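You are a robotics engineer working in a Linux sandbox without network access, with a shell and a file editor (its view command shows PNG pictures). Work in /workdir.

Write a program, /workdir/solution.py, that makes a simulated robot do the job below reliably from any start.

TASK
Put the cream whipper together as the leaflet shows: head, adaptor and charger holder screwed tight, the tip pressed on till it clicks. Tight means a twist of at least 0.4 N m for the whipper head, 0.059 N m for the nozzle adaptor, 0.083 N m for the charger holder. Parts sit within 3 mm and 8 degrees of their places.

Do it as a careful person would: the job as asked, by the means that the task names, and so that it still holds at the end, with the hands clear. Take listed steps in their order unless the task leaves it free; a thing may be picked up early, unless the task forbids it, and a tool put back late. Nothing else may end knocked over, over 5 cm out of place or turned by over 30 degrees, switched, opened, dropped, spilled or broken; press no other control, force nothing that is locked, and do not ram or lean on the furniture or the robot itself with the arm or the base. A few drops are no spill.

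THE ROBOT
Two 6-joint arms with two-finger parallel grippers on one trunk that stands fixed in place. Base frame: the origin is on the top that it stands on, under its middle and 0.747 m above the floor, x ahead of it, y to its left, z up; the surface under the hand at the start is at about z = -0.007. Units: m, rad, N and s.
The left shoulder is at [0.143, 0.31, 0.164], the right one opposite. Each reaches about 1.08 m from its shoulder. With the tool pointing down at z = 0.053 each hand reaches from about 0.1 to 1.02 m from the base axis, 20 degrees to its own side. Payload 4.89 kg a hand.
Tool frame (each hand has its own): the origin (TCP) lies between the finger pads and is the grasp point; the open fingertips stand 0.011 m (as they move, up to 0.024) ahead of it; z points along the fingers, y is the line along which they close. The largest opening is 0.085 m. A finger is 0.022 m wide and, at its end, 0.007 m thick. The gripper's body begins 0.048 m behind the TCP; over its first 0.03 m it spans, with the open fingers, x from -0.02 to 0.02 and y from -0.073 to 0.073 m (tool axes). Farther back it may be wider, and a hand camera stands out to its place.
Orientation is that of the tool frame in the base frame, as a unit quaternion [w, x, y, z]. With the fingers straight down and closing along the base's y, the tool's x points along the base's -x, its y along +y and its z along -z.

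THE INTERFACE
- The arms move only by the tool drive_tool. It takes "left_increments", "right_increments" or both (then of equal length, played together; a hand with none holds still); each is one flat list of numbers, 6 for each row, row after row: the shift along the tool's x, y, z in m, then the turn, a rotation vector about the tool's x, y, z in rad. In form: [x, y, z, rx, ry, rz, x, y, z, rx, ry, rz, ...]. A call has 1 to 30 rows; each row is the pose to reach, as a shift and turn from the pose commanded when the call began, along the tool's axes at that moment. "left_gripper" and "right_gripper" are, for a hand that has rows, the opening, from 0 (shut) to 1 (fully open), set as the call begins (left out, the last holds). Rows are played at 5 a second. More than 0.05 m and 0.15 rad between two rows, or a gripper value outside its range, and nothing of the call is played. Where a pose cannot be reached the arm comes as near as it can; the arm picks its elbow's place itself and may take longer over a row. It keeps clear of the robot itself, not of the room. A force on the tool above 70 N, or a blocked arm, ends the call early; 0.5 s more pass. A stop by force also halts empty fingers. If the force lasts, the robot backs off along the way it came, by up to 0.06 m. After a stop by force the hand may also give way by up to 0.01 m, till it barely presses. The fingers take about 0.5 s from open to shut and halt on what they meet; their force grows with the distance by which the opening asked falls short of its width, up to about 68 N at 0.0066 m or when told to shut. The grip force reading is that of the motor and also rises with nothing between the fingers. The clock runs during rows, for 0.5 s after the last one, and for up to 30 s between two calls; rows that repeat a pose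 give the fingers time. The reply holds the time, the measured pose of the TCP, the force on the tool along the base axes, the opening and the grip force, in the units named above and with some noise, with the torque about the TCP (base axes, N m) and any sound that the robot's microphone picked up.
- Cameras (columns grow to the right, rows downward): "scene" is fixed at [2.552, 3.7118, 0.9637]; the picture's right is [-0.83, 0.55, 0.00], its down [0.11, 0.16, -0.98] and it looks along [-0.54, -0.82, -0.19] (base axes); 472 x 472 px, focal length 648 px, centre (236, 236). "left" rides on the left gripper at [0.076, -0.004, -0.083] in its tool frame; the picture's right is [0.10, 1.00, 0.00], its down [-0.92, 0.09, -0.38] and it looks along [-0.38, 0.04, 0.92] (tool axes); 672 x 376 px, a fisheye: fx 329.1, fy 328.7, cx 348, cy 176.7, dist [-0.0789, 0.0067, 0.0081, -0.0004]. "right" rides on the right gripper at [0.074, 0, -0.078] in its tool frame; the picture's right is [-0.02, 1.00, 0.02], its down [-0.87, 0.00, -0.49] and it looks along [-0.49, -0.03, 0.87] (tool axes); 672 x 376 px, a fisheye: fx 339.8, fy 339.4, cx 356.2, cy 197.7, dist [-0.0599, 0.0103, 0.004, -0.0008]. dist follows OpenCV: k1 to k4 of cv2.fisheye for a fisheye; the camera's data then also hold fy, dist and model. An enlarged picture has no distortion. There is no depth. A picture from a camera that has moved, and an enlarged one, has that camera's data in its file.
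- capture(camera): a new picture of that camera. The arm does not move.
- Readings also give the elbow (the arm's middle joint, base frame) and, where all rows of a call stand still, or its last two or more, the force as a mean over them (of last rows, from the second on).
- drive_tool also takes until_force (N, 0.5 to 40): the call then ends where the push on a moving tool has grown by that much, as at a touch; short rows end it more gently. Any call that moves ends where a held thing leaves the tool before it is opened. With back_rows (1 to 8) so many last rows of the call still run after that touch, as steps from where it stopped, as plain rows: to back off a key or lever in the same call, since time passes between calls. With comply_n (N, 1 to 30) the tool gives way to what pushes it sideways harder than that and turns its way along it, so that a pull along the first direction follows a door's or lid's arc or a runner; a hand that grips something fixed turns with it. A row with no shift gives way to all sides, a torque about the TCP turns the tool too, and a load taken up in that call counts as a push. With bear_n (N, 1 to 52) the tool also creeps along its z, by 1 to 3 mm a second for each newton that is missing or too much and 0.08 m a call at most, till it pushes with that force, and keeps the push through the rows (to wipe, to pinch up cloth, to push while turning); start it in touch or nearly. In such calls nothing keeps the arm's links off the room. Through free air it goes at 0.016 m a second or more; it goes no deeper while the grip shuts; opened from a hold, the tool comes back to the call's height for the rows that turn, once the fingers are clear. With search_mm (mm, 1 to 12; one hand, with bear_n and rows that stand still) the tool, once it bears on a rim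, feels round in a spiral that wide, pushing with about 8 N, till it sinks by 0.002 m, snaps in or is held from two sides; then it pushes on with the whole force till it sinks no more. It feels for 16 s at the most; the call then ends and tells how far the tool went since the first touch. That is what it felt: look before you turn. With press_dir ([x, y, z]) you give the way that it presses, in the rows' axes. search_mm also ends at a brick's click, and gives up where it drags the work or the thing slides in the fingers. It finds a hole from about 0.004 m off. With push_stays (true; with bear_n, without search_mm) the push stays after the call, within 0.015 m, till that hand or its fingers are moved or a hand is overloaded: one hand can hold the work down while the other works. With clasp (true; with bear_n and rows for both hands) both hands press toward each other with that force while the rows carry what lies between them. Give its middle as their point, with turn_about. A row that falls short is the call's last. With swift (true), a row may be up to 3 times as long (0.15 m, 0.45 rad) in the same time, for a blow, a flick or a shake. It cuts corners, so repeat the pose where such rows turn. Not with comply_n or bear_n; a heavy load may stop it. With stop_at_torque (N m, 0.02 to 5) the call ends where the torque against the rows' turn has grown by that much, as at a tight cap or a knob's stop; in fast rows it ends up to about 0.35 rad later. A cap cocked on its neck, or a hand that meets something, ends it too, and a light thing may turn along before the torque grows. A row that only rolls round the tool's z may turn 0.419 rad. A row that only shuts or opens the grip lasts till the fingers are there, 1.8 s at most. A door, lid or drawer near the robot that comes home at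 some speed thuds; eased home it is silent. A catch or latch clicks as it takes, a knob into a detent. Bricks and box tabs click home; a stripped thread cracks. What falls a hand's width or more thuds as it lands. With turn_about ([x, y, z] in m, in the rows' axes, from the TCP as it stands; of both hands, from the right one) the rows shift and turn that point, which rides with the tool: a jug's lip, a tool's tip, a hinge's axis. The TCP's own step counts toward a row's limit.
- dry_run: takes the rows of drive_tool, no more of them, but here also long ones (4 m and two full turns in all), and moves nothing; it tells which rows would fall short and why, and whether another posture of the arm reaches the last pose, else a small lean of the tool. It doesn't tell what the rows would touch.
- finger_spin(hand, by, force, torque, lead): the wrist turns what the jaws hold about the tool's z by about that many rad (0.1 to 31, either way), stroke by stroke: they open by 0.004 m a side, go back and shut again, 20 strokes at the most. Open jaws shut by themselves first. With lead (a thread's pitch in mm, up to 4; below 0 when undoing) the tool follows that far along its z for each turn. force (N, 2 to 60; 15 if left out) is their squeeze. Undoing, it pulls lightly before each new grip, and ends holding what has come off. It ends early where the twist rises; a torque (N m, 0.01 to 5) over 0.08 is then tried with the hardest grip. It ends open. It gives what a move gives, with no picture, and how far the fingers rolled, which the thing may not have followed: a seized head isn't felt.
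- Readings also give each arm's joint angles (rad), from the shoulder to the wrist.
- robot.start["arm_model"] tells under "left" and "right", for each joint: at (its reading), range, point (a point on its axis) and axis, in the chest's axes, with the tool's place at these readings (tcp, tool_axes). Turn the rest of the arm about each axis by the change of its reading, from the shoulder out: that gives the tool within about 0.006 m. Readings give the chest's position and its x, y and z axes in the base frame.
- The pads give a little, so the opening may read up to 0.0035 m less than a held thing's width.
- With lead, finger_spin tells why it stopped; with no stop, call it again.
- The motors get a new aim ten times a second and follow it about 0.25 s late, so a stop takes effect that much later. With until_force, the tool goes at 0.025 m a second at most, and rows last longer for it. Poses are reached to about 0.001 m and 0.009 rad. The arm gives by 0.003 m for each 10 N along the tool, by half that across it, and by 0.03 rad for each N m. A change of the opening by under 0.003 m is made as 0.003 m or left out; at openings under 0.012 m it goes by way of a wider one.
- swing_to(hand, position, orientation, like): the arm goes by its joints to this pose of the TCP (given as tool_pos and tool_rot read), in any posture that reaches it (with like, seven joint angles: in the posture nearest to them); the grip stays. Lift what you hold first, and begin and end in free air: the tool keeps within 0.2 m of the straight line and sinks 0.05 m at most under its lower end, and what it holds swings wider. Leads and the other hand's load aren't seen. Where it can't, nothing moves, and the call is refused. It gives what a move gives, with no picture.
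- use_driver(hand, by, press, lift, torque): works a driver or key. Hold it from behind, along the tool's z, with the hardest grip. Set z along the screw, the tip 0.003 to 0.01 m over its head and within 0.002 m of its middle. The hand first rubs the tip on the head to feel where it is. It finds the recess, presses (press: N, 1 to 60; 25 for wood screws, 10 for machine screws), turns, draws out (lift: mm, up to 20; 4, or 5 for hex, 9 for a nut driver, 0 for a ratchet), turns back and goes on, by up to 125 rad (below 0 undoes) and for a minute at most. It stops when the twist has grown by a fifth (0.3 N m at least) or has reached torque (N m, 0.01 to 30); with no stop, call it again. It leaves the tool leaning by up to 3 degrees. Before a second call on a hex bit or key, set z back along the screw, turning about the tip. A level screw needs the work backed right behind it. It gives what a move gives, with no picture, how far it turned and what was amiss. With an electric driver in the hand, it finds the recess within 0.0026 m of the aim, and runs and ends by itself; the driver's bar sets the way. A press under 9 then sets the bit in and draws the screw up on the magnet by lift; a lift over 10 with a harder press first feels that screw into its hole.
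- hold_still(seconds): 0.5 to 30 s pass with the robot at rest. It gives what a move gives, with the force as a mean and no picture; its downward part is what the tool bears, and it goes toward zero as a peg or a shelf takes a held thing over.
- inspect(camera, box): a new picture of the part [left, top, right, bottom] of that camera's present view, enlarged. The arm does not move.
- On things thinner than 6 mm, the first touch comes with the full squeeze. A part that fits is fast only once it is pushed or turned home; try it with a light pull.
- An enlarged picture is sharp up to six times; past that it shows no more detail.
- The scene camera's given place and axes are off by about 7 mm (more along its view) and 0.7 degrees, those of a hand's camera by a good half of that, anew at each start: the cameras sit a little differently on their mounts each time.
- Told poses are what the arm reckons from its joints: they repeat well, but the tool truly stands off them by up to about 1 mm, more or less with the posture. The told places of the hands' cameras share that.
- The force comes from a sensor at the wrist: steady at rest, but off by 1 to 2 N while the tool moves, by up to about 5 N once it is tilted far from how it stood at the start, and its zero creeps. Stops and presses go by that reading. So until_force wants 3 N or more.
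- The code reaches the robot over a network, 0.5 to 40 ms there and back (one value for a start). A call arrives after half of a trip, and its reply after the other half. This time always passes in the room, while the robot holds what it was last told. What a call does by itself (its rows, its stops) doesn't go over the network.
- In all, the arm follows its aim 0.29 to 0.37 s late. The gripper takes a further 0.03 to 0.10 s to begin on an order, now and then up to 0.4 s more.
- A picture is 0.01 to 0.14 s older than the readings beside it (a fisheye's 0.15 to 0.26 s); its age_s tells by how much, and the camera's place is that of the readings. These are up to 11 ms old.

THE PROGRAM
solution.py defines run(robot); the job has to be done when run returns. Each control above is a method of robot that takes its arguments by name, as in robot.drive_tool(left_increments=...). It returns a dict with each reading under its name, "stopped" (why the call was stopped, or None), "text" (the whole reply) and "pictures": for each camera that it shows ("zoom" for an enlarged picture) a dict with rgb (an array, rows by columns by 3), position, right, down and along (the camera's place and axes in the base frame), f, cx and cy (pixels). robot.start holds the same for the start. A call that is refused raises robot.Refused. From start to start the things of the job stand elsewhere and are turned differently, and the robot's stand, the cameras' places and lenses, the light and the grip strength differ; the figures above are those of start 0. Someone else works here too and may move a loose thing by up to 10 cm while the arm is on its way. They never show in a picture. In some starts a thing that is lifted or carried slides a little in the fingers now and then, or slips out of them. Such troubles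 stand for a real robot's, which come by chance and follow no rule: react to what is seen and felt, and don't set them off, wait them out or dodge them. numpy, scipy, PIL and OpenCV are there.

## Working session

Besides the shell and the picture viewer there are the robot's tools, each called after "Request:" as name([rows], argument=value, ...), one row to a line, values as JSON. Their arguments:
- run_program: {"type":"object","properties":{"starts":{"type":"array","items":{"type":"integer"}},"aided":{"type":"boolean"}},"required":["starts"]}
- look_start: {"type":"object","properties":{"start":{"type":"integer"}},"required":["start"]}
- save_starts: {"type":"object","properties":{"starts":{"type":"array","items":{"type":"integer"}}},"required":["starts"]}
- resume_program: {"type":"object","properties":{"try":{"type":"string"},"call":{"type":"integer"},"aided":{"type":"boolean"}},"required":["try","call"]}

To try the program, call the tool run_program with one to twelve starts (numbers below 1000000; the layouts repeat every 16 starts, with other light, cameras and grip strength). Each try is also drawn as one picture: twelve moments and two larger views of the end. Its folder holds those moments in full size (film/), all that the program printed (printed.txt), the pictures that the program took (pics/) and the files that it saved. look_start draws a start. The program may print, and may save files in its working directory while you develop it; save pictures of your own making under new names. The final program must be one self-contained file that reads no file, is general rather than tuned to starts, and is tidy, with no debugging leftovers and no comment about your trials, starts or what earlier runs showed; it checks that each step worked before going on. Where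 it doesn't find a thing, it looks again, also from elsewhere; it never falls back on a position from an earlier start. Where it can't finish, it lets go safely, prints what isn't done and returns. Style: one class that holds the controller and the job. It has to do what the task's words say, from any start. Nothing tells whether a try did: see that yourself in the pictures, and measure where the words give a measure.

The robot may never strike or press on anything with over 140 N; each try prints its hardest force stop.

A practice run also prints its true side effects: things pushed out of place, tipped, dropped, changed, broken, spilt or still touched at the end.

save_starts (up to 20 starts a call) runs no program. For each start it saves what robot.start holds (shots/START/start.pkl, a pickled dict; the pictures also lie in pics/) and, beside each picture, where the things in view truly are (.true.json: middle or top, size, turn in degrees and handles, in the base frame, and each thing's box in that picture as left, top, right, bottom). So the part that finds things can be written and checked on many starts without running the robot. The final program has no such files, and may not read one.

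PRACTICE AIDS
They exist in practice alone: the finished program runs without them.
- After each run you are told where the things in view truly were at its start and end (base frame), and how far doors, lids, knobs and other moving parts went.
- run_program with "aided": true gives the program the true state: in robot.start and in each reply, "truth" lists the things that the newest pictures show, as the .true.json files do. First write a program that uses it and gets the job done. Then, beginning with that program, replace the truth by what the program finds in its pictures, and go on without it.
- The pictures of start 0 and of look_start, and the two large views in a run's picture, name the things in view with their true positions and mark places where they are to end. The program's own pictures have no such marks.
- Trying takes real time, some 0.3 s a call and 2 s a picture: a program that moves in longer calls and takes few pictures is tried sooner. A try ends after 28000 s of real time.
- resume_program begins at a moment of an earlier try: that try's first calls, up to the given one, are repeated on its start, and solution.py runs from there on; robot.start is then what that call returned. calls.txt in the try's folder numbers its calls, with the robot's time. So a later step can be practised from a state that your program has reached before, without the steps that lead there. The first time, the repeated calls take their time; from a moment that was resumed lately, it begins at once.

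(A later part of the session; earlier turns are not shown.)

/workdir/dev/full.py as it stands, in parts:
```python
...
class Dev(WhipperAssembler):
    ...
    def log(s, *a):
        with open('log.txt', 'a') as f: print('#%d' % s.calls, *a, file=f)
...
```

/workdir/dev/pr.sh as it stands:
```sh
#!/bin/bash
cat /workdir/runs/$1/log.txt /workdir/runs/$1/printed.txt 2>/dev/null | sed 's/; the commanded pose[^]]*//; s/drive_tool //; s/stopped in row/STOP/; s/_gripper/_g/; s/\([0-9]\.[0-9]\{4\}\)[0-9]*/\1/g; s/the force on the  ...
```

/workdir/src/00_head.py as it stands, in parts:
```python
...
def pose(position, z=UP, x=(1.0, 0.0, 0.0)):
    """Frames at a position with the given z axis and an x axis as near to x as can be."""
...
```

```bash
cd /workdir; F() { dev/pr.sh $1 ${4:-230} | awk -v a=$2 -v b=$3 '{n=substr($1,2)+0} n>=a&&n<=b' | grep -v "_g': 0.0} \[\]\|until_force': 6} \[\]"; }; echo 98; F 067_start98 176 210; F 067_start98 480 520; F 067_start98 1380 1390; echo 100; F 067_start100 40 206 | cut -c1-170; grep -m3 "stops so far" runs/067_start100/log.txt | cut -c1-400;  F 067_start100 560 607; echo 104; F 067_start104 44 53;  F 067_start104 150 165
```

```text
98
#176 HOME gasket (-0.2) ERR (-0.1 0.8 1.0) tilt 0/0
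#176 ===== add gasket True sim 306s real 431s
#181    . L {} ['left hand out of reach,approached as far as the arm can: row 14 (row 14: the arm would meet the other arm; short by 0.001 m and 0.14 rad)'] (310.1 -209.7 412.5) F [-0.3,-0.7,-0.4] M [0.11,-0.05,0.01] w 0.0853
#181 measure bottle [] (0.0 0.0 0.0) ERR (-0.1 -0.2 1.0) tilt 0/0
#181 !! SETBACK RuntimeError('the left arm did not get through') follow<travel<go<look_at<measure<bring<add<persist
#190 measure bottle [0.55] (0.1 -0.7 -0.1) ERR (-0.1 -0.8 0.9) tilt 0/0
#190 TAKE left head lean -1 to axis 0
#195 sight left head [0.5] (-0.1 -0.1 0.0) ERR (0.5 -0.3 0.6) yaw 0 tilt 0
#203 grip head [0.5,0.5] (-0.1 -0.1 0.7) 0.5deg ERR (0.5 -0.7 0.6) yaw -0 tilt 0
#205    . L {} ['left hand out of reach,approached as far as the arm can: row 5 (row 5: the arm would meet the other arm; short by 0.005 m and 0.035 rad)'] (312.6 -206.3 407.3) F [-0.3,0.4,-1.0] M [-0.04,-0.03,0.03] w 0.0543
#205 !! SETBACK RuntimeError('the left arm did not get through') follow<travel<go<set_on<bring<add<persist
#207    . L {} ['left hand out of reach,approached as far as the arm can: row 1 (row 1: the arm would meet the other arm; short by 0.015 m and 0.0 rad)'] (312.7 -206.0 409.4) F [-1.0,0.6,-1.0] M [-0.08,-0.14,0.01] w 0.0543
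#209    . L {'until_force': 4} ['STOP 10: force'] (382.7 107.0 22.9) F [-0.8,0.0,1.0] M [0.01,-0.15,0.02] w 0.0543
#481 grip holder [0.54,0.54] (0.3 0.0 0.7) 0.6deg ERR (0.9 0.6 -0.5) tilt 90/90
#485 grip holder [0.72,0.72] (-0.0 -0.0 -0.1) 0.0deg ERR (0.5 -0.5 0.8) tilt 0/1
#489    . L {'until_force': 4} ['STOP 27: force'] (294.0 -208.7 199.8) F [-0.4,4.7,2.8] M [0.3,0.46,-0.07] w 0.0247
#489 foot holder (0.2 -0.5 -1.0)
#489 foot holder (0.2 -0.5 -1.0)
#499    . L {'by': 30,'force': 25,'torque': 0.25,'lead': np.float64(2.0)} ['fingers rolled: 5.428','strokes: 4','stopped: the twist at the wrist rose to the torque asked for'] (302.6 -223.0 206.7) F [-1.1,-0.3,-0.3] M [0.05,-0.16,
#508 TWIST holder 0.19 [-0.03,0.04,0.07,0.1,0.16,0.22]
#512    . L {'until_force': 4} ['STOP 8: force'] (302.5 -223.3 231.3) F [-2.1,0.8,-0.5] M [-0.11,-0.29,-0.01] w 0.0
#1386 WORKED 435 grip 35.1 [-0.01,0.34,0.33,0.54,0.51,0.52,0.61,0.57,0.63,0.59,0.55,0.61,0.61,0.66] [0.56,0.53,0.55,0.53,0.51,0.5,0.58,0.62,0.55,0.64,0.55,0.55,0.56,0.57]
100
#45    . L {'until_force': 4} ['STOP 10: force'] (343.6 0.4 21.6) F [0.1,0.6,1.4] M [-0.08,0.03,0.0] w 0.0
#46 table (-2.3) ([-0.002,0.121],'scale 1.008')
#53 examine gasket (137.2 -89.2 -2.3) True [0.66,0.13,0.13,0.13,0.75] ERR (-0.2 0.1 -0.4) tilt 0/0 scale 1.004
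#60 examine piston (222.1 -36.3 -2.3) True [0.32,0.2,0.08,0.12,0.37] ERR (0.3 -0.4 -0.4) tilt 0/0 
#67 examine adaptor (140.8 -262.0 -2.3) True [0.32,0.33,0.3,0.32,0.38] ERR (0.2 -0.1 -0.8) tilt 90/90 
#74 examine charger (337.8 77.3 -2.3) True [0.37,0.24,0.09,0.08,0.46] ERR (0.4 0.5 -0.7) tilt 0/0 
#83 examine bottle (141.9 -302.3 -2.3) False [0.08,0.07,0.08,0.08,0.11]  
#90 examine bottle (281.1 160.3 -2.3) False [0.06,0.08,0.09,0.07,0.09]  
#99 examine bottle (136.7 304.6 -2.3) False [0.07,0.08,0.04,0.12,0.11]  
#107 examine bottle (823.0 427.8 -2.3) False [0.05,0.03,0.04,0.05,0.06]  
#132 examine bottle (119.8 266.6 -2.3) False [0.07,0.06,0.07,0.06,0.07]  
#139 examine bottle (246.0 -104.0 -2.3) False [0.07,0.19,0.12,0.19,0.46]  
#146 examine bottle (273.8 151.7 -2.3) False [0.12,0.09,0.09,0.06,0.12]  
#154 examine bottle (243.5 -580.3 -2.3) False [0.02,0.02,0.01,0.02,0.02]  
#178 examine bottle (664.5 -167.6 -2.3) False [0.08,0.08,0.04,0.08,0.08]  
#185 examine bottle (489.2 36.6 -2.3) True [0.56,0.11,0.11,0.12,0.58] ERR (-0.7 -0.0 -0.1) tilt 0/0 
#192 examine holder (423.7 266.7 -2.3) True [0.23,0.17,0.24,0.17,0.31] ERR (-0.9 -0.8 0.1) tilt 90/90 
#199 examine tip (364.6 137.4 -2.3) True [0.38,0.38,0.18,0.18,0.4] ERR (-1.8 -0.2 -0.3) tilt 90/89 
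#206 examine head (282.5 164.2 -2.3) True [0.34,0.15,0.16,0.14,0.44] ERR (-1.5 -0.9 -0.3) yaw -0 tilt 0 
#206 ===== survey True sim 352s real 392s
#206 SITE True right ('(485.3 48.0 -2.3)','(485.3 48.0 -2.3)',array([ 0.25, 0.56, 2.14, 1.13,-0.56, 0.  ])) 28s
#248    . L {'bear_n': 50} ['stops so far: 1, the hardest at 70 N', 'stopped in row 6 (left hand): the force on the tool passed its limit at 70 N (the readings are from after the stop)'] (488.2 48.5 147.5) F [-0.4, -0.3, 3.9] M [-0.04, -0.04, -0.02] w 0.0291
#249    . L {} ['stops so far: 1, the hardest at 70 N'] (487.9 48.7 186.4) F [-0.1, 0.1, 0.3] M [-0.02, -0.01, -0.02] w 0.0291
#251    . L {} ['stops so far: 1, the hardest at 70 N'] (487.0 48.4 186.6) F [-0.2, 0.3, 0.3] M [-0.07, -0.02, -0.02] w 0.0291
#560    . L {} ['stops so far: 1,the hardest at 70 N'] (477.0 60.1 205.8) F [-0.2,0.7,0.4] M [-0.12,0.0,-0.02] w 0.0243
#561    . L {} ['stops so far: 1,the hardest at 70 N'] (477.0 60.1 205.8) F [0.1,0.6,0.5] M [-0.07,0.0,-0.01] w 0.0243
#562    . L {} ['stops so far: 1,the hardest at 70 N'] (477.0 60.1 205.8) F [0.6,0.6,0.6] M [-0.06,0.06,-0.02] w 0.0243
#563    . L {} ['stops so far: 1,the hardest at 70 N'] (477.0 60.1 205.8) F [0.2,0.4,0.4] M [-0.1,0.03,-0.02] w 0.0243
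#564    . L {} ['stops so far: 1,the hardest at 70 N'] (477.0 60.1 205.8) F [0.1,0.4,0.4] M [-0.07,0.03,0.0] w 0.0243
#565    . L {} ['stops so far: 1,the hardest at 70 N'] (477.0 60.1 205.8) F [-0.3,0.7,0.0] M [-0.07,0.02,-0.02] w 0.0243
#566    . L {} ['stops so far: 1,the hardest at 70 N'] (477.0 60.1 205.8) F [0.0,0.8,0.5] M [-0.12,0.01,-0.01] w 0.0243
#567    . L {} ['stops so far: 1,the hardest at 70 N'] (477.0 60.1 205.8) F [0.5,0.2,0.5] M [-0.07,0.04,-0.01] w 0.0243
#568    . L {} ['stops so far: 1,the hardest at 70 N'] (477.0 60.1 205.8) F [0.5,0.2,0.3] M [-0.05,0.06,-0.02] w 0.0243
#569    . L {} ['stops so far: 1,the hardest at 70 N'] (477.0 60.1 205.8) F [-0.3,0.4,1.2] M [-0.03,0.05,-0.01] w 0.0243
#570    . L {} ['stops so far: 1,the hardest at 70 N'] (477.0 60.1 205.8) F [-0.1,0.2,0.9] M [-0.05,0.09,-0.02] w 0.0243
#571    . L {} ['stops so far: 1,the hardest at 70 N'] (477.0 60.1 205.7) F [0.5,0.0,0.3] M [-0.03,0.01,-0.02] w 0.0243
#572    . L {} ['stops so far: 1,the hardest at 70 N'] (477.0 60.1 205.7) F [0.2,0.2,0.3] M [-0.06,0.02,-0.01] w 0.0243
#573    . L {} ['stops so far: 1,the hardest at 70 N'] (477.0 60.1 205.7) F [0.3,0.1,0.6] M [-0.08,-0.02,-0.01] w 0.0243
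#574    . L {} ['stops so far: 1,the hardest at 70 N'] (477.0 60.1 205.7) F [0.7,0.3,0.3] M [-0.12,0.03,-0.01] w 0.0243
#575    . L {} ['stops so far: 1,the hardest at 70 N'] (477.0 60.1 205.7) F [0.0,0.5,0.6] M [-0.08,0.04,0.0] w 0.0243
#576    . L {} ['stops so far: 1,the hardest at 70 N'] (477.0 60.1 205.7) F [0.2,0.2,0.4] M [-0.05,0.03,0.0] w 0.0363
#577    . L {} ['stops so far: 1,the hardest at 70 N'] (477.0 60.1 256.2) F [0.5,0.0,-0.2] M [-0.02,0.08,-0.02] w 0.0363
#577 TWIST holder 0.02 [0.0,0.0,0.0,0.02,0.03,0.01,-0.05,-0.03,-0.02,-0.01,-0.02,-0.01,-0.02,-0.02,0.0,-0.02,-0.01,-0.01,-0.02,-0.01,-0.02,-0.02,-0.01,-0.01,-0.01,0.0]
#578    . L {'left_g': 0.0} ['stops so far: 1,the hardest at 70 N'] (477.0 60.1 256.1) F [0.4,0.0,0.0] M [-0.02,0.07,-0.01] w 0.0
#579    . L {} ['stops so far: 1,the hardest at 70 N'] (476.9 60.4 254.9) F [0.1,-0.1,0.1] M [-0.01,0.04,-0.01] w 0.0
#580    . L {} ['stops so far: 1,the hardest at 70 N'] (477.8 60.3 239.8) F [0.2,0.1,0.8] M [-0.02,0.03,0.0] w 0.0
#581    . L {'until_force': 4} ['stops so far: 1,the hardest at 70 N','STOP 6: force'] (477.6 60.4 233.1) F [0.0,0.6,1.5] M [-0.09,0.04,0.01] w 0.0
#582    . L {} ['stops so far: 1,the hardest at 70 N'] (477.6 60.5 273.1) F [-0.1,0.3,-0.5] M [-0.06,-0.01,-0.02] w 0.0
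#583 HOME holder (2.4) ERR (0.2 0.2 0.0) tilt 0/0
#583 !! SETBACK RuntimeError('the holder is not tight') screw<fasten<add<persist
#585    . L {} ['stops so far: 1,the hardest at 70 N'] (477.7 60.5 272.7) F [-0.2,0.2,-0.2] M [-0.04,-0.02,-0.02] w 0.0369
#586    . L {} ['stops so far: 1,the hardest at 70 N'] (-15.5 281.0 599.2) F [0.1,-0.2,0.0] M [0.02,0.03,-0.02] w 0.0369
#587    . L {} ['stops so far: 1,the hardest at 70 N'] (256.3 72.9 484.4) F [0.2,0.1,0.3] M [-0.03,0.04,-0.01] w 0.0369
#588    . L {} ['stops so far: 1,the hardest at 70 N'] (477.9 60.4 256.8) F [0.0,0.2,0.5] M [-0.03,0.01,0.0] w 0.0369
#589    . L {} ['stops so far: 1,the hardest at 70 N'] (476.9 60.3 242.0) F [-0.4,0.3,0.3] M [-0.05,-0.05,0.0] w 0.0369
#590    . L {'until_force': 6} ['stops so far: 1,the hardest at 70 N'] (476.9 59.9 206.7) F [0.2,0.1,0.6] M [-0.04,0.04,-0.02] w 0.0369
#591    . L {'left_g': 0.0} ['stops so far: 1,the hardest at 70 N'] (476.9 60.0 206.9) F [0.1,0.3,1.2] M [-0.01,0.06,-0.01] w 0.0243
#592    . L {'by': 30,'force': 25,'torque': 0.25,'lead': np.float64(2.008)} ['stops so far: 1,the hardest at 70 N','fingers rolled: 7.383','strokes: 4','stopped: the twist at the wrist rose to the torque asked for'] (477.1 61.1 20
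#594    . L {'left_g': 0.0} ['stops so far: 1,the hardest at 70 N'] (477.0 61.1 204.4) F [-0.4,0.2,0.4] M [-0.03,-0.01,-0.02] w 0.0243
#595    . L {} ['stops so far: 1,the hardest at 70 N'] (477.0 61.1 204.4) F [0.2,0.2,0.2] M [0.01,0.1,0.04] w 0.0243
#596    . L {} ['stops so far: 1,the hardest at 70 N'] (477.1 61.1 204.4) F [0.0,0.1,0.8] M [-0.02,0.11,0.06] w 0.0243
#597    . L {} ['stops so far: 1,the hardest at 70 N'] (477.1 61.2 204.4) F [-0.5,0.4,1.1] M [-0.06,0.06,0.17] w 0.0243
#598    . L {} ['stops so far: 1,the hardest at 70 N'] (477.2 61.3 204.4) F [0.4,0.8,0.2] M [-0.11,0.04,0.22] w 0.0243
#599    . L {} ['stops so far: 1,the hardest at 70 N'] (477.2 61.3 204.3) F [-0.1,0.1,0.2] M [-0.03,-0.02,-0.01] w 0.0363
#600    . L {} ['stops so far: 1,the hardest at 70 N'] (477.1 61.1 253.9) F [0.4,0.1,-0.1] M [-0.03,0.05,-0.03] w 0.0363
#600 TWIST holder 0.18 [-0.01,0.04,0.06,0.17,0.22]
#601    . L {'left_g': 0.0} ['stops so far: 1,the hardest at 70 N'] (477.1 61.1 254.1) F [0.3,0.1,-0.1] M [-0.04,0.05,-0.02] w 0.0
#602    . L {} ['stops so far: 1,the hardest at 70 N'] (577.1 328.1 370.3) F [0.2,0.3,0.3] M [-0.06,0.07,0.0] w 0.0
#603    . L {} ['stops so far: 1,the hardest at 70 N'] (478.7 60.2 254.1) F [-0.2,0.4,0.8] M [-0.08,-0.02,0.0] w 0.0
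#604    . L {} ['stops so far: 1,the hardest at 70 N'] (477.6 60.2 238.9) F [0.3,0.0,1.0] M [-0.03,0.05,-0.01] w 0.0
#605    . L {'until_force': 4} ['stops so far: 1,the hardest at 70 N','STOP 6: force'] (477.6 60.4 230.7) F [0.0,-0.2,0.6] M [0.01,0.02,-0.01] w 0.0
#606    . L {} ['stops so far: 1,the hardest at 70 N'] (477.2 60.5 270.8) F [0.3,0.2,0.1] M [-0.03,0.06,-0.03] w 0.0
#607 HOME holder (0.0) ERR (0.2 -0.8 -0.4) tilt 0/0
#607 ===== add holder True sim 1183s real 2523s
104
#45    . L {'until_force': 4} ['STOP 11: force'] (308.2 71.2 19.9) F [-0.5,0.1,-0.3] M [-0.01,-0.08,-0.01] w 0.0
#46 table (-4.0) ([-0.004,0.126],'scale 1.066')
#53 examine gasket (268.3 162.8 -4.0) True [0.42,0.23,0.23,0.23,0.63] ERR (-0.4 -0.3 1.9) tilt 0/0 scale 1.059
#152 sight left gasket [0.65] (-0.5 0.5 0.0) ERR (-0.9 0.3 1.9) tilt 0/0
#159 grip gasket [0.62,0.63] (-0.3 0.1 1.2) 0.4deg ERR (-0.8 0.5 0.7) tilt 0/0
#160    . L {} ['heard: thud','STOP 9: the held thing left the tool'] (373.8 -64.0 182.8) F [-0.7,0.5,0.1] M [-0.09,-0.1,-0.01] w 0.0
#160 !! SETBACK RuntimeError('the left arm did not get through') follow<travel<go<set_on<bring<add<persist
```

```bash
cd /workdir; cat > dev/pr.sh <<'E'
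#!/bin/bash
# pr.sh RUN [from to [width]]
cat /workdir/runs/$1/log.txt | sed "s/'stops so far: [^']*'\(, \)\?//; s/'hardest press of base[^']*'\(, \)\?//" | sed 's/; the commanded pose[^]]*//; s/drive_tool //; s/stopped in row/STOP/; s/_gripper/_g/; s/\([0-9]\.[0-9]\{4\}\)[0-9]*/\1/g; s/the force on the tool changed by as much as was asked/force/; s/the torque grew by the amount asked/torque/; s/ (left hand)//; s/ (right hand)//; s/, /,/g; s/np.float64//; s/stopped: the twist at the wrist rose to the torque asked for/TWISTSTOP/; s/RuntimeError//; s/ hand out of reach,approached as far as the arm can//' | grep -v "{} \[\]\|_g': 0.0} \[\]\|until_force': 6} \[\]" | awk -v a=${2:-0} -v b=${3:-99999} '{n=substr($1,2)+0} n>=a&&n<=b' | cut -c1-${4:-200}
E
for n in 100 104 101 102 108; do echo == $n; dev/pr.sh 067_start$n | awk '/===== add charger/{p=1} /TWIST holder/{if(p){print;exit}} p' | cut -c1-190; done
```

```text
== 100
#504 ===== add charger True sim 930s real 1854s
#511 measure head [0.29,0.29,0.29] (-0.1 0.3 0.0) ERR (-0.1 -0.1 0.3) yaw -1 tilt 0
#511 TAKE left holder lean -30 to axis 60
#517 sight left holder [0.24] (0.5 0.4 0.0) ERR (-0.4 -0.3 0.1) tilt 90/90
#524 grip holder [0.25,0.26] (0.8 0.2 -1.0) 0.7deg ERR (0.5 0.7 0.1) tilt 89/90
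#528 grip holder [0.28,0.22] (0.9 0.5 2.1) 1.8deg ERR (1.1 -1.2 0.2) tilt 2/1
#531 grip holder [0.27,0.27] (-0.1 0.0 0.0) 0.0deg ERR (0.8 -1.1 0.1) tilt 0/2
#535    . L {'until_force': 4} ['STOP 26: force'] (462.6 63.1 207.1) F [1.1,-0.1,1.0] M [-0.18,-0.07,-0.18] w 0.0249
#535 foot holder (0.7 -0.1 3.7)
#535 foot holder (0.7 -0.1 3.7)
#547    . L {'by': 30,'force': 25,'torque': 0.25,'lead': (2.008)} ['fingers rolled: 21.118','strokes: 7'] (476.9 60.1 205.9) F [-0.1,0.5,0.4] M [-0.08,0.01,-0.01] w 0.0372
#577 TWIST holder 0.02 [0.0,0.0,0.0,0.02,0.03,0.01,-0.05,-0.03,-0.02,-0.01,-0.02,-0.01,-0.02,-0.02,0.0,-0.02,-0.01,-0.01,-0.02,-0.01,-0.02,-0.02,-0.01,-0.01,-0.01,0.0]
== 104
#639 ===== add charger True sim 1197s real 2485s
#646 measure head [0.26,0.26,0.26] (-0.4 0.3 1.4) ERR (0.3 -0.3 2.5) yaw -0 tilt 1
#646 TAKE left holder lean 0 to axis 90
#651 sight left holder [0.33] (-0.7 -0.5 0.0) ERR (-0.2 -0.4 0.0) tilt 90/90
#658 grip holder [0.4,0.39] (0.4 -0.5 0.0) 0.7deg ERR (-0.4 0.9 0.2) tilt 89/90
#662 grip holder [0.29,0.29] (-0.2 0.3 -0.4) 0.3deg ERR (-0.6 0.1 -0.2) tilt 0/0
#665    . L {'until_force': 4} ['STOP 27: force'] (406.7 -130.5 210.7) F [-1.4,-1.2,3.0] M [0.07,-0.2,0.04] w 0.0259
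#665 foot holder (-0.4 1.8 2.1)
#665 foot holder (-0.4 1.8 2.1)
#675    . L {'by': 30,'force': 25,'torque': 0.25,'lead': (2.118)} ['fingers rolled: 21.118','strokes: 7'] (395.1 -142.1 218.7) F [0.4,0.9,-1.3] M [-0.14,0.02,0.0] w 0.0389
#705 TWIST holder 0.05 [-0.02,0.01,0.02,0.03,0.05,0.01,-0.04,-0.01,-0.01,-0.01,0.0,0.0,0.0,-0.01,-0.01,0.0,-0.01,0.0,0.0,0.0,0.0,0.0,0.0,0.0,0.0,0.01]
== 101
#427 ===== add charger True sim 808s real 1776s
#434 measure head [0.32,0.32,0.31] (-0.0 0.0 -0.1) ERR (0.3 0.0 -1.2) yaw 0 tilt 0
#434 TAKE right holder lean -30 to axis 60
#438 sight right holder [0.32] (-1.5 -0.2 0.0) ERR (-0.5 -0.1 0.4) tilt 90/90
#446 grip holder [0.34,0.34] (4.9 0.1 7.8) 6.8deg ERR (-0.2 0.2 -0.4) tilt 83/83
#449 grip holder [0.27,0.27] (-0.4 -0.1 0.6) 0.1deg ERR (0.2 0.5 -0.7) tilt 0/1
#453    . R {'until_force': 4} ['STOP 27: force'] (275.6 0.8 214.9) F [1.5,-1.0,-0.3] M [0.08,0.0,0.02] w 0.0256
#453 foot holder (-0.1 0.2 -0.6)
#453 foot holder (-0.1 0.2 -0.6)
#463    . R {'by': 30,'force': 25,'torque': 0.25,'lead': (2.086)} ['fingers rolled: 3.613','strokes: 3','TWISTSTOP'] (290.2 9.1 214.1) F [-0.2,0.5,-0.3] M [-0.08,-0.05,-0.01] w 0.0384
#473 TWIST holder 0.18 [-0.01,0.09,0.02,0.09,0.03,0.17,0.18]
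== 102
#387 ===== add charger True sim 719s real 1636s
#394 measure head [0.31,0.3,0.31] (-0.4 0.4 0.2) ERR (-0.7 0.5 -0.6) yaw 0 tilt 0
#394 TAKE right holder lean -0 to axis 90
#400 sight right holder [0.32] (1.0 -0.6 0.0) ERR (1.3 -0.0 -2.1) tilt 90/90
#408 grip holder [0.26,0.3] (0.2 -0.1 -1.3) 0.2deg ERR (1.0 -0.0 -1.0) tilt 90/90
#412 grip holder [0.37,0.38] (0.2 0.1 0.1) 1.3deg ERR (-0.6 0.3 0.2) tilt 1/0
#417    . R {'until_force': 4} ['STOP 27: force'] (198.8 47.6 206.7) F [-0.7,0.3,5.3] M [0.58,-0.53,-0.04] w 0.026
#417 foot holder (0.9 0.2 2.0)
#417 foot holder (0.9 0.2 2.0)
#429    . R {'by': 30,'force': 25,'torque': 0.25,'lead': (2.119)} ['fingers rolled: 11.816','strokes: 6','TWISTSTOP'] (187.8 39.3 216.7) F [0.5,-0.4,0.3] M [0.04,0.05,-0.02] w 0.0384
#437 TWIST holder 0.16 [-0.01,0.05,0.1,0.15,0.17]
== 108
#656 ===== add charger True sim 1245s real 2424s
#656 RELOCATE holder
#656 TAKE right holder lean 0 to axis 90
#660 sight right holder [0.23] (0.1 0.5 0.0) ERR (-0.3 -0.2 0.2) tilt 90/90
#667 grip holder [0.33,0.35] (0.0 0.4 1.5) 1.1deg ERR (-0.0 -0.3 -0.6) tilt 89/90
#670 grip holder [0.33,0.34] (-0.5 -0.1 -0.4) 0.7deg ERR (-0.1 0.0 -0.4) tilt 91/91
#672    . R {'until_force': 4} ['STOP 8: force'] (615.2 -334.3 19.8) F [-0.3,0.7,1.4] M [-0.09,-0.04,0.01] w 0.0253
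#681 examine holder (624.3 -350.0 -8.4) True [0.32,0.26,0.32,0.26,0.32] ERR (0.5 -0.4 0.2) tilt 90/90 
#688 measure head [0.35,0.11,0.35] (-0.0 -0.2 -0.2) ERR (-0.1 0.4 0.5) yaw 0 tilt 0
#688 TAKE right holder lean 0 to axis 90
#694 sight right holder [0.22] (-0.4 0.2 0.0) ERR (-0.2 -0.4 0.2) tilt 90/90
#701 grip holder [0.23,0.26] (-1.0 0.2 0.6) 0.2deg ERR (-0.1 -0.1 -0.1) tilt 90/90
#705 grip holder [0.38,0.38] (-0.0 0.2 0.2) 0.8deg ERR (-0.9 0.2 -0.3) tilt 1/0
#710    . R {'until_force': 4} ['STOP 27: force'] (155.1 -114.7 191.0) F [3.8,-1.6,3.4] M [0.01,-0.31,-0.35] w 0.0248
#710 foot holder (0.2 0.0 0.3)
#710 foot holder (0.2 0.0 0.3)
#726    . R {'by': 30,'force': 25,'torque': 0.25,'lead': (2.051)} ['fingers rolled: 10.332','strokes: 5','TWISTSTOP'] (139.6 -117.0 206.5) F [0.1,0.8,0.1] M [-0.13,0.03,0.0] w 0.0373
#736 TWIST holder 0.17 [0.0,0.04,0.1,0.11,0.12,0.17,0.23]
```

```bash
cd /workdir
echo 99; dev/pr.sh 067_start99 | awk '/===== add adaptor/{p=1} p' | head -50 | cut -c1-180; echo 110;  dev/pr.sh 067_start110 | awk '/===== add piston/{p=1} p' | head -70 | cut -c1-180
```

```text
99
#668 ===== add adaptor True sim 1185s real 2699s
#675 measure head [0.4,0.14,0.4] (-0.0 -0.1 0.5) ERR (-1.3 -0.7 1.3) yaw -1 tilt 0
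#675 TAKE left charger lean 0 to axis 0
#679 sight left charger [0.48] (0.5 0.3 0.0) ERR (-0.5 -0.0 1.8) tilt 0/0
#686 grip charger [0.5,0.5] (0.0 -0.0 1.1) 0.4deg ERR (-0.4 0.0 0.6) tilt 1/0
#689 grip charger [0.29,0.29] (-0.2 -0.0 0.4) 0.1deg ERR (-0.6 -0.5 0.5) tilt 0/1
#696    . L {'until_force': 4} ['STOP 8: force'] (429.6 -355.8 197.4) F [0.1,1.2,2.2] M [-0.01,-0.05,-0.01] w 0.0165
#696 foot charger (0.2 -0.2 0.4)
#696 foot charger (0.2 -0.2 0.4)
#700 HOME charger (0.4) ERR (-0.8 -0.1 0.4) tilt 0/0
#700 !! SETBACK ('the left arm found no free way') go<come_over<feel_top<fasten<add<persist
#702    . L {} ['left: row 1 (row 1: joint 3 at its end (1 is at the shoulder); short by 0.008 m and 0.0 rad)'] (429.2 -355.0 259.4) F [-0.6,0.3,0.2] M [-0.03,-0.09,0.0] w 0.0
#704 HOME charger (0.4) ERR (-0.8 -0.1 0.4) tilt 0/0
#704 !! SETBACK ('the left arm found no free way') go<come_over<feel_top<fasten<add<persist
#707 HOME charger (0.4) ERR (-0.8 -0.1 0.4) tilt 0/0
#707 !! SETBACK ('the left arm found no free way') go<come_over<feel_top<fasten<add<persist
#710 HOME charger (0.4) ERR (-0.8 -0.1 0.4) tilt 0/0
#710 !! SETBACK ('the left arm found no free way') go<come_over<feel_top<fasten<add<persist
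#713 HOME charger (0.4) ERR (-0.8 -0.1 0.4) tilt 0/0
#713 !! SETBACK ('the left arm found no free way') go<come_over<feel_top<fasten<add<persist
#716 HOME charger (0.4) ERR (-0.8 -0.1 0.4) tilt 0/0
#716 !! SETBACK ('the left arm found no free way') go<come_over<feel_top<fasten<add<persist
#719 HOME charger (0.4) ERR (-0.8 -0.1 0.4) tilt 0/0
#719 !! SETBACK ('the left arm found no free way') go<come_over<feel_top<fasten<add<persist
#722 HOME charger (0.4) ERR (-0.8 -0.1 0.4) tilt 0/0
#722 !! SETBACK ('the left arm found no free way') go<come_over<feel_top<fasten<add<persist
#725 HOME charger (0.4) ERR (-0.8 -0.1 0.4) tilt 0/0
#725 !! SETBACK ('the left arm found no free way') go<come_over<feel_top<fasten<add<persist
#728 HOME charger (0.4) ERR (-0.8 -0.1 0.4) tilt 0/0
#728 !! SETBACK ('the left arm found no free way') go<come_over<feel_top<fasten<add<persist
#728 ===== add charger False sim 1244s real 2864s
#735 ===== clear_away True sim 1260s real 2889s
110
#381 ===== add piston True sim 730s real 1470s
#388 measure head [0.37,0.13,0.37] (-0.2 1.0 -0.2) ERR (0.5 -0.1 0.3) yaw -0 tilt 0
#388 TAKE right adaptor lean 15 to axis 75
#393 sight right adaptor [0.0]  
#393 !! SETBACK ('the adaptor is no longer where it was') sight<take<bring<add<persist
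#403 examine adaptor (140.8 -208.1 -8.2) False [0.0,0.0,0.0,0.0,0.0]  
#429 examine adaptor (153.9 -283.1 -8.2) True [0.3,0.3,0.3,0.27,0.41] ERR (0.9 0.6 1.0) tilt 89/90 
#429 RELOCATE adaptor
#429 TAKE right adaptor lean 61 to axis 150
#431    . R {} ["right: row 12 (row 12: the arm would meet the robot's body; short by 0.007 m and 0.087 rad)",] (166.7 -279.2 134.4) F [-2.1,-1.0,-2.9] M [0.08,0.1,-0.14] w 0.0452
#431 !! SETBACK ('the right arm did not get through') follow<travel<go<take<relocate<bring<add<persist
#433    . R {} ["right: row 1 (row 1: the arm would meet the robot's body; short by 0.02 m and 0.0 rad)",] (166.7 -279.2 134.4) F [-2.2,-0.9,-2.9] M [0.07,0.1,-0.13] w 0.0452
#433 RELOCATE adaptor
#433 TAKE right adaptor lean 61 to axis 150
#437 sight right adaptor [0.38] (-0.3 -0.2 0.0) ERR (0.6 0.3 1.0) tilt 89/90
#444 grip adaptor [0.41,0.41] (-1.9 -0.1 1.5) 2.5deg ERR (0.1 0.0 -0.4) tilt 87/90
#445    . R {} ["right: row 2 (row 2: the arm would meet the robot's body; short by 0.007 m and 0.052 rad)",] (170.3 -285.8 104.6) F [-3.0,-1.1,-4.5] M [0.17,0.22,-0.25] w 0.0212
#445 !! SETBACK ('the right arm did not get through') follow<travel<go<put_down<relocate<bring<add<persist
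#447    . R {} ["right: row 1 (row 1: the arm would meet the robot's body; short by 0.018 m and 0.0 rad)",] (170.4 -285.9 104.7) F [-2.9,-0.9,-4.6] M [0.16,0.25,-0.21] w 0.0212
#449    . R {'until_force': 4} [] (169.4 -286.7 15.2) F [-2.6,-0.8,-3.5] M [0.14,0.13,-0.18] w 0.0212
#459 examine adaptor (149.6 -283.1 -8.2) True [0.37,0.37,0.37,0.28,0.4] ERR (0.1 0.3 0.3) tilt 90/90 
#459 RELOCATE adaptor
#459 TAKE right adaptor lean 60 to axis 150
#462    . R {} ["right: row 7 (row 7: the arm would meet the robot's body; short by 0.006 m and 0.035 rad)",] (185.4 -288.5 129.2) F [-2.3,-0.6,-3.2] M [0.15,0.18,-0.16] w 0.0448
#462 !! SETBACK ('the right arm did not get through') follow<travel<go<take<relocate<bring<add<persist
#464    . R {} ["right: row 1 (row 1: the arm would meet the robot's body; short by 0.02 m and 0.0 rad)",] (185.5 -288.5 129.3) F [-2.2,-0.6,-3.1] M [0.15,0.16,-0.15] w 0.0448
#464 RELOCATE adaptor
#464 TAKE right adaptor lean 60 to axis 150
#468 sight right adaptor [0.4] (-0.4 0.0 0.0) ERR (-0.3 0.4 0.3) tilt 90/90
#477 grip adaptor [0.38,0.38] (-2.1 0.0 0.4) 3.7deg ERR (0.0 0.1 -1.0) tilt 86/90
#478    . R {} ["right: row 1 (row 1: the arm would meet the robot's body; short by 0.006 m and 0.0 rad)",] (160.2 -283.1 94.2) F [-3.0,-1.2,-4.6] M [0.2,0.23,-0.25] w 0.0212
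#478 !! SETBACK ('the right arm did not get through') follow<travel<go<put_down<relocate<bring<add<persist
#480    . R {} ["right: row 1 (row 1: the arm would meet the robot's body; short by 0.016 m and 0.0 rad)",] (160.1 -282.9 95.1) F [-2.9,-1.2,-4.7] M [0.21,0.24,-0.25] w 0.0212
#481    . R {} ["right: row 1 (row 1: the arm would meet the robot's body; short by 0.019 m and 0.07 rad)",] (161.5 -282.6 95.8) F [-2.7,-1.0,-4.5] M [0.16,0.24,-0.22] w 0.0212
#481 !! SETBACK ('the right arm did not get through') follow<travel<go<recover<persist
#483    . R {} ["right: row 1 (row 1: the arm would meet the robot's body; short by 0.018 m and 0.0 rad)",] (161.5 -282.6 95.8) F [-2.7,-0.7,-4.7] M [0.14,0.27,-0.19] w 0.0212
#484    . R {} ["right: row 1 (row 1: the arm would meet the robot's body; short by 0.011 m and 0.07 rad)",] (161.5 -282.6 95.8) F [-2.7,-0.6,-4.8] M [0.14,0.29,-0.17] w 0.0212
#484 !! SETBACK ('the right arm did not get through') follow<travel<go<recover<persist
#486    . R {} ["right: row 1 (row 1: the arm would meet the robot's body; short by 0.018 m and 0.0 rad)",] (161.5 -282.6 95.8) F [-2.6,-0.8,-4.7] M [0.15,0.29,-0.2] w 0.0212
#488    . R {'until_force': 4} [] (161.2 -283.4 15.5) F [-2.2,-1.4,-2.1] M [0.2,0.25,-0.24] w 0.0212
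#491    . R {} ["right: row 2 (row 2: the arm would meet the robot's body; short by 0.01 m and 0.0 rad)",] (161.0 -283.2 95.3) F [-2.6,-0.7,-3.4] M [0.15,0.19,-0.19] w 0.0328
#499 examine adaptor (150.6 -281.4 -8.2) True [0.29,0.29,0.25,0.29,0.34] ERR (-0.5 -0.0 0.3) tilt 90/90 
#499 RELOCATE adaptor
#499 TAKE right adaptor lean 60 to axis 150
#504 sight right adaptor [0.37] (0.1 0.5 0.0) ERR (-0.4 0.3 0.3) tilt 90/90
#511 grip adaptor [0.38,0.38] (-1.9 0.1 1.0) 4.1deg ERR (0.0 -0.4 -0.5) tilt 86/89
#515 grip adaptor [0.37,0.37] (-0.0 -0.0 0.1) 0.1deg ERR (-0.1 -0.5 -0.4) tilt 90/93
#517    . R {'until_force': 4} ['STOP 8: force'] (257.9 -245.1 17.7) F [-2.8,-0.1,-3.2] M [0.0,0.12,-0.05] w 0.0208
#528 examine adaptor (239.8 -245.1 -8.2) True [0.37,0.37,0.37,0.29,0.38] ERR (-0.5 0.3 0.3) tilt 90/90 
#528 RELOCATE adaptor
#528 TAKE right adaptor lean 60 to axis 150
#533 sight right adaptor [0.41] (-0.1 0.3 0.0) ERR (-0.6 0.6 0.3) tilt 90/90
#541 grip adaptor [0.39,0.39] (-1.8 -0.2 0.6) 4.1deg ERR (0.7 -0.4 -1.0) tilt 86/90
#545 grip adaptor [0.38,0.38] (-0.0 -0.0 0.0) 0.0deg ERR (0.0 0.2 -0.4) tilt 90/94
#547    . R {'until_force': 4} ['STOP 8: force'] (215.4 -244.5 16.9) F [-2.3,0.3,-2.1] M [-0.01,0.16,0.02] w 0.0208
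#557 examine adaptor (204.9 -244.8 -8.2) True [0.32,0.32,0.32,0.24,0.39] ERR (-0.5 0.0 0.3) tilt 90/89 
#557 RELOCATE adaptor
#557 TAKE right adaptor lean 60 to axis 150
#563 sight right adaptor [0.42] (0.1 -0.3 0.0) ERR (-0.3 -0.3 0.3) tilt 90/89
#571 grip adaptor [0.37,0.37] (-1.8 0.0 1.0) 4.2deg ERR (-0.5 -0.3 -0.8) tilt 86/89
#574 grip adaptor [0.38,0.38] (-0.0 0.0 0.0) 0.1deg ERR (-0.4 0.1 -0.1) tilt 90/93
#576    . R {'until_force': 4} ['STOP 8: force'] (220.2 -280.5 17.0) F [-2.6,0.5,-3.0] M [-0.03,0.05,0.06] w 0.0204
#586 examine adaptor (205.4 -280.3 -8.2) True [0.32,0.32,0.32,0.25,0.41] ERR (0.5 -0.1 1.0) tilt 90/90 
#586 RELOCATE adaptor
#586 TAKE right adaptor lean 60 to axis 150
#592 sight right adaptor [0.36] (-0.0 0.0 0.0) ERR (0.4 -0.1 1.0) tilt 90/90
#599 grip adaptor [0.38,0.38] (-2.6 -0.1 1.0) 4.3deg ERR (0.3 -0.1 -0.3) tilt 86/89
#602 grip adaptor [0.37,0.37] (-0.0 -0.0 0.1) 0.1deg ERR (0.4 0.1 -0.5) tilt 90/94
#604    . R {'until_force': 4} ['STOP 8: force'] (219.3 -244.9 17.9) F [-2.2,-0.6,-2.7] M [0.06,0.19,-0.09] w 0.0204
#613 examine adaptor (205.0 -245.0 -8.2) True [0.3,0.3,0.3,0.25,0.36] ERR (-0.2 0.1 0.3) tilt 90/90 
```

```bash
cd /workdir; dev/pr.sh 067_start110 614 | grep -v "grip\|sight" | cut -c1-170 | tail -22; echo 110 early; dev/pr.sh 067_start110 100 381 | grep "SETBACK\|RELOC\|=====\|limit\|would\|TWIST" | cut -c1-170; echo 99 early;  dev/pr.sh 067_start99 100 668 | grep "SETBACK\|RELOC\|=====\|limit\|would\|TWIST\|TAKE" | cut -c1-170; echo 108;  dev/pr.sh 067_start108 100 736 | grep "SETBACK\|RELOC\|=====\|limit\|would\|TWIST" | cut -c1-170; dev/pr.sh 067_start108 737 | grep -v "grip\|sight"| cut -c1-150 | head -50
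```

```text
#686    . R {'until_force': 4} ['STOP 6: force'] (245.7 -207.9 20.5) F [-1.0,-0.3,0.0] M [0.04,-0.1,-0.02] w 0.0212
#695 examine adaptor (240.0 -209.8 -8.2) True [0.35,0.35,0.3,0.35,0.38] ERR (0.9 0.3 0.3) tilt 90/90 
#695 RELOCATE adaptor
#695 TAKE right adaptor lean 15 to axis 105
#712    . R {'until_force': 4} ['STOP 8: force'] (213.0 -241.7 19.7) F [0.4,-0.9,-0.9] M [0.13,0.05,-0.03] w 0.0212
#722 examine adaptor (204.5 -244.8 -8.2) True [0.34,0.34,0.34,0.28,0.37] ERR (0.4 0.1 0.3) tilt 90/90 
#723 RELOCATE adaptor
#723 TAKE right adaptor lean 15 to axis 105
#740    . R {'until_force': 4} ['STOP 8: force'] (202.5 -107.2 20.4) F [-1.1,-1.1,0.8] M [0.11,-0.05,-0.02] w 0.0212
#749 examine adaptor (205.7 -104.6 -8.2) True [0.4,0.35,0.29,0.4,0.43] ERR (-0.1 0.1 0.3) tilt 90/90 
#758 measure head [0.52,0.2,0.2] (-2.6 4.8 0.1) ERR (0.1 -0.2 0.4) yaw -0 tilt 0
#758 TAKE right adaptor lean -15 to axis 75
#781    . R {'until_force': 4} ['STOP 13: force'] (280.8 67.5 176.2) F [-3.5,-1.9,8.0] M [-0.08,0.09,-0.24] w 0.0212
#781 foot adaptor (0.0 -0.8 0.6)
#781 foot adaptor (0.0 -0.8 0.6)
#794    . R {'by': 30,'force': 15,'torque': 0.1,'lead': (2.222)} ['fingers rolled: 21.118','strokes: 7'] (286.2 84.2 183.3) F [-0.9,-0.9,0.5] M [0.14,-0.13,0.02] w 0.032
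#824 TWIST adaptor 0.03 [0.0,0.01,0.0,0.0,0.0,0.0,0.0,0.01,0.0,0.01,0.0,-0.01,0.0,0.01,-0.01,0.01,0.0,0.0,0.03,0.02,0.01,0.03,0.02,0.01,-0.01,0.01]
#828    . R {'until_force': 4} ['STOP 6: force'] (286.6 83.9 210.0) F [0.2,-2.5,3.4] M [0.12,0.0,0.0] w 0.0
#830 HOME adaptor (0.5) ERR (0.6 -1.0 -0.0) tilt 0/0
#830 !! SETBACK ('the adaptor is not tight') screw<fasten<add<persist
#830 ===== add adaptor False sim 1538s real 3381s
#837 ===== clear_away True sim 1557s real 3401s
110 early
#103 ===== survey True sim 182s real 245s
#103 RELOCATE bottle
#171 !! SETBACK ('the gasket did not go on') set_on<bring<add<persist
#201    . R {'right_g': 0.0} ['STOP 1: the force on the tool passed its limit at 75 N (the readings are from after the stop)'] (274.8 73.7 154.7) F [-0.9,0.5,0.9] M [-0.0
#202 !! SETBACK ('the gasket is not between the fingers') grasp<take<bring<add<persist
#221 ===== add gasket True sim 408s real 630s
#221 RELOCATE head
#338 TWIST head 0.85 [-0.01,0.58,0.27,0.84,1.26]
#346 ===== add head True sim 681s real 1328s
#381 ===== add piston True sim 730s real 1470s
99 early
#103 ===== survey True sim 176s real 249s
#103 RELOCATE bottle
#103 TAKE right bottle lean 15 to axis 15
#146 TAKE left gasket lean 0 to axis 0
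#158 !! SETBACK ('the gasket has left the fingers') measure_grip<take<bring<add<persist
#194 TAKE left gasket lean 0 to axis 0
#225 ===== add gasket True sim 399s real 623s
#232 TAKE left head lean 0 to axis 0
#322 TWIST head 0.75 [0.01,0.29,0.62,0.76,0.83]
#330 !! SETBACK ('the head is not home') fasten<add<persist
#363 TWIST head 0.67 [0.02,0.31,0.69,0.83]
#371 !! SETBACK ('the head is not home') fasten<add<persist
#397 TWIST head 0.86 [0.0,0.14,0.45,0.86,0.9]
#405 !! SETBACK ('the head is not home') fasten<add<persist
#435 TWIST head 0.82 [0.02,0.36,0.58,0.62,0.84,0.89]
#443 !! SETBACK ('the head is not home') fasten<add<persist
#475 TWIST head 0.68 [0.01,0.29,0.44,0.69,0.82]
#484 !! SETBACK ('the head is not home') fasten<add<persist
#509 TWIST head 0.77 [0.01,0.47,0.41,0.62,0.78,0.86]
#518 ===== add head True sim 905s real 1908s
#525 TAKE left piston lean -15 to axis 15
#555 ===== add piston True sim 951s real 2009s
#562 TAKE left adaptor lean 15 to axis 75
#626 TWIST adaptor 0.02 [0.0,0.0,0.02,0.0,0.0,0.01,-0.01,0.01,0.0,0.0,0.0,-0.02,0.0,0.0,-0.01,0.0,0.0,0.0,0.0,0.0,0.02,0.0,0.0,-0.01,0.01,-0.01]
#632 !! SETBACK ('the adaptor is not tight') screw<fasten<add<persist
#647    . L {'by': 30,'force': 15,'torque': 0.1,'lead': (1.993)} ['fingers rolled: 0.681','strokes: 2','TWISTSTOP'] (400.7 -347.4 175.0) F [0.4,0.5,0.1] M [-0.07,0.04,-0.
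#662 TWIST adaptor 0.16 [0.0,0.02,0.01,0.05,0.0,0.09,0.11,0.14,0.06,0.12,0.16,0.17]
#668 ===== add adaptor True sim 1185s real 2699s
108
#105 ===== survey True sim 182s real 279s
#105 RELOCATE bottle
#131 RELOCATE gasket
#151 !! SETBACK ('the right hand did not get there') align<put_down<relocate<bring<add<persist
#168 RELOCATE gasket
#186 !! SETBACK ('the right hand did not get there') align<put_down<relocate<bring<add<persist
#202 RELOCATE gasket
#221 !! SETBACK ('the right hand did not get there') align<put_down<relocate<bring<add<persist
#237 RELOCATE gasket
#255 !! SETBACK ('the right hand did not get there') align<put_down<relocate<bring<add<persist
#271 RELOCATE gasket
#284 !! SETBACK ('the right arm found no free way') go<put_down<relocate<bring<add<persist
#299 RELOCATE gasket
#368    . R {'bear_n': 50} ['STOP 4: the force on the tool passed its limit at 70 N (the readings are from after the stop)'] (133.3 -103.6 143.1) F [-0.2,0.3,0.2] M [-0.0
#370 ===== add gasket True sim 697s real 1059s
#455 TWIST head 0.73 [0.03,0.5,0.61,0.62,0.76,0.8]
#463 ===== add head True sim 881s real 1523s
#497 ===== add piston True sim 929s real 1662s
#532    . R {'by': 30,'force': 15,'torque': 0.1,'lead': (2.051)} ['fingers rolled: 16.616','strokes: 7','TWISTSTOP'] (123.9 -88.9 170.4) F [0.0,0.7,-0.3] M [-0.12,-0.01,0
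#539 TWIST adaptor 0.13 [0.03,0.07,0.16,0.18]
#546 ===== add adaptor True sim 1063s real 1961s
#587 !! SETBACK ('the charger is not on its seat') feel_top<fasten<add<persist
#656 ===== add charger True sim 1245s real 2424s
#656 RELOCATE holder
#726    . R {'by': 30,'force': 25,'torque': 0.25,'lead': (2.051)} ['fingers rolled: 10.332','strokes: 5','TWISTSTOP'] (139.6 -117.0 206.5) F [0.1,0.8,0.1] M [-0.13,0.03,0
#736 TWIST holder 0.17 [0.0,0.04,0.1,0.11,0.12,0.17,0.23]
#740    . R {'until_force': 4} ['STOP 6: force'] (139.7 -116.7 234.0) F [-0.5,-0.2,1.9] M [-0.05,0.0,0.02] w 0.0
#1025    . R {'by': 30,'force': 25,'torque': 0.25,'lead': (2.051)} ['fingers rolled: 16.092','strokes: 8','TWISTSTOP'] (138.1 -116.9 202.1) F [0.9,0.3
#1032 TWIST holder 0.24 [0.03,0.07,0.27,0.46]
#1036    . R {'until_force': 4} ['STOP 6: force'] (139.7 -117.6 228.7) F [-0.2,-0.6,1.7] M [0.02,0.03,0.04] w 0.0
#1038 HOME holder (-0.3) ERR (1.4 -0.1 -0.2) tilt 0/0
#1038 ===== add holder True sim 1866s real 4018s
#1045 measure head [0.25,0.25,0.08] (0.1 0.8 0.0) ERR (-0.3 -0.0 0.5) yaw 0 tilt 0
#1045 TAKE right tip lean 45 to axis 45
#1063    . R {'until_force': 4} ['STOP 5: force'] (118.9 -70.8 209.4) F [2.1,2.1,2.1] M [-0.16,0.35,-0.25] w 0.0161
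#1063 foot tip (0.3 -0.3 3.5)
#1064    . R {'bear_n': 20,'search_mm': 3} ['the right tool went since the first touch: [-0.0002,-0.0016,-0.0028]',] (118.7 -72.4 206.0) F [3.5,2.7,8.
#1064 foot tip (0.7 -1.6 0.1)
#1066    . R {} ['right: row 3 (row 3: the arm would meet the other arm; short by 0.017 m and 0.0 rad)',] (118.0 -73.1 236.9) F [2.7,2.2,0.7] M [-0.18
#1068    . R {} ['heard: thud',] (125.5 -88.2 254.3) F [0.4,0.3,-0.1] M [-0.05,0.06,0.01] w 0.0
#1071    . R {'until_force': 4} [] (125.7 -88.3 220.5) F [0.7,0.0,0.7] M [0.0,0.09,0.03] w 0.0
#1073 !! SETBACK ('the tip is not on its seat') feel_top<fasten<add<persist
#1082 examine tip (125.1 -88.2 161.0) True [0.1,0.1,0.25,0.06,0.14] ERR (-179.2 161.0 169.2) tilt 90/89 
#1082 RELOCATE tip
#1086 !! SETBACK ('no hand can take the tip') relocate<bring<add<persist
#1088 RELOCATE tip
#1088 !! SETBACK ('no hand can take the tip') relocate<bring<add<persist
#1090 RELOCATE tip
#1090 !! SETBACK ('no hand can take the tip') relocate<bring<add<persist
#1092 RELOCATE tip
#1092 !! SETBACK ('no hand can take the tip') relocate<bring<add<persist
#1093 RELOCATE tip
#1093 !! SETBACK ('no hand can take the tip') relocate<bring<add<persist
#1094 RELOCATE tip
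#1094 !! SETBACK ('no hand can take the tip') relocate<bring<add<persist
#1095 RELOCATE tip
#1095 !! SETBACK ('no hand can take the tip') relocate<bring<add<persist
#1096 RELOCATE tip
#1096 !! SETBACK ('no hand can take the tip') relocate<bring<add<persist
#1097 RELOCATE tip
#1097 !! SETBACK ('no hand can take the tip') relocate<bring<add<persist
#1097 ===== add tip False sim 1974s real 4259s
#1100 ===== clear_away True sim 1981s real 4264s
```

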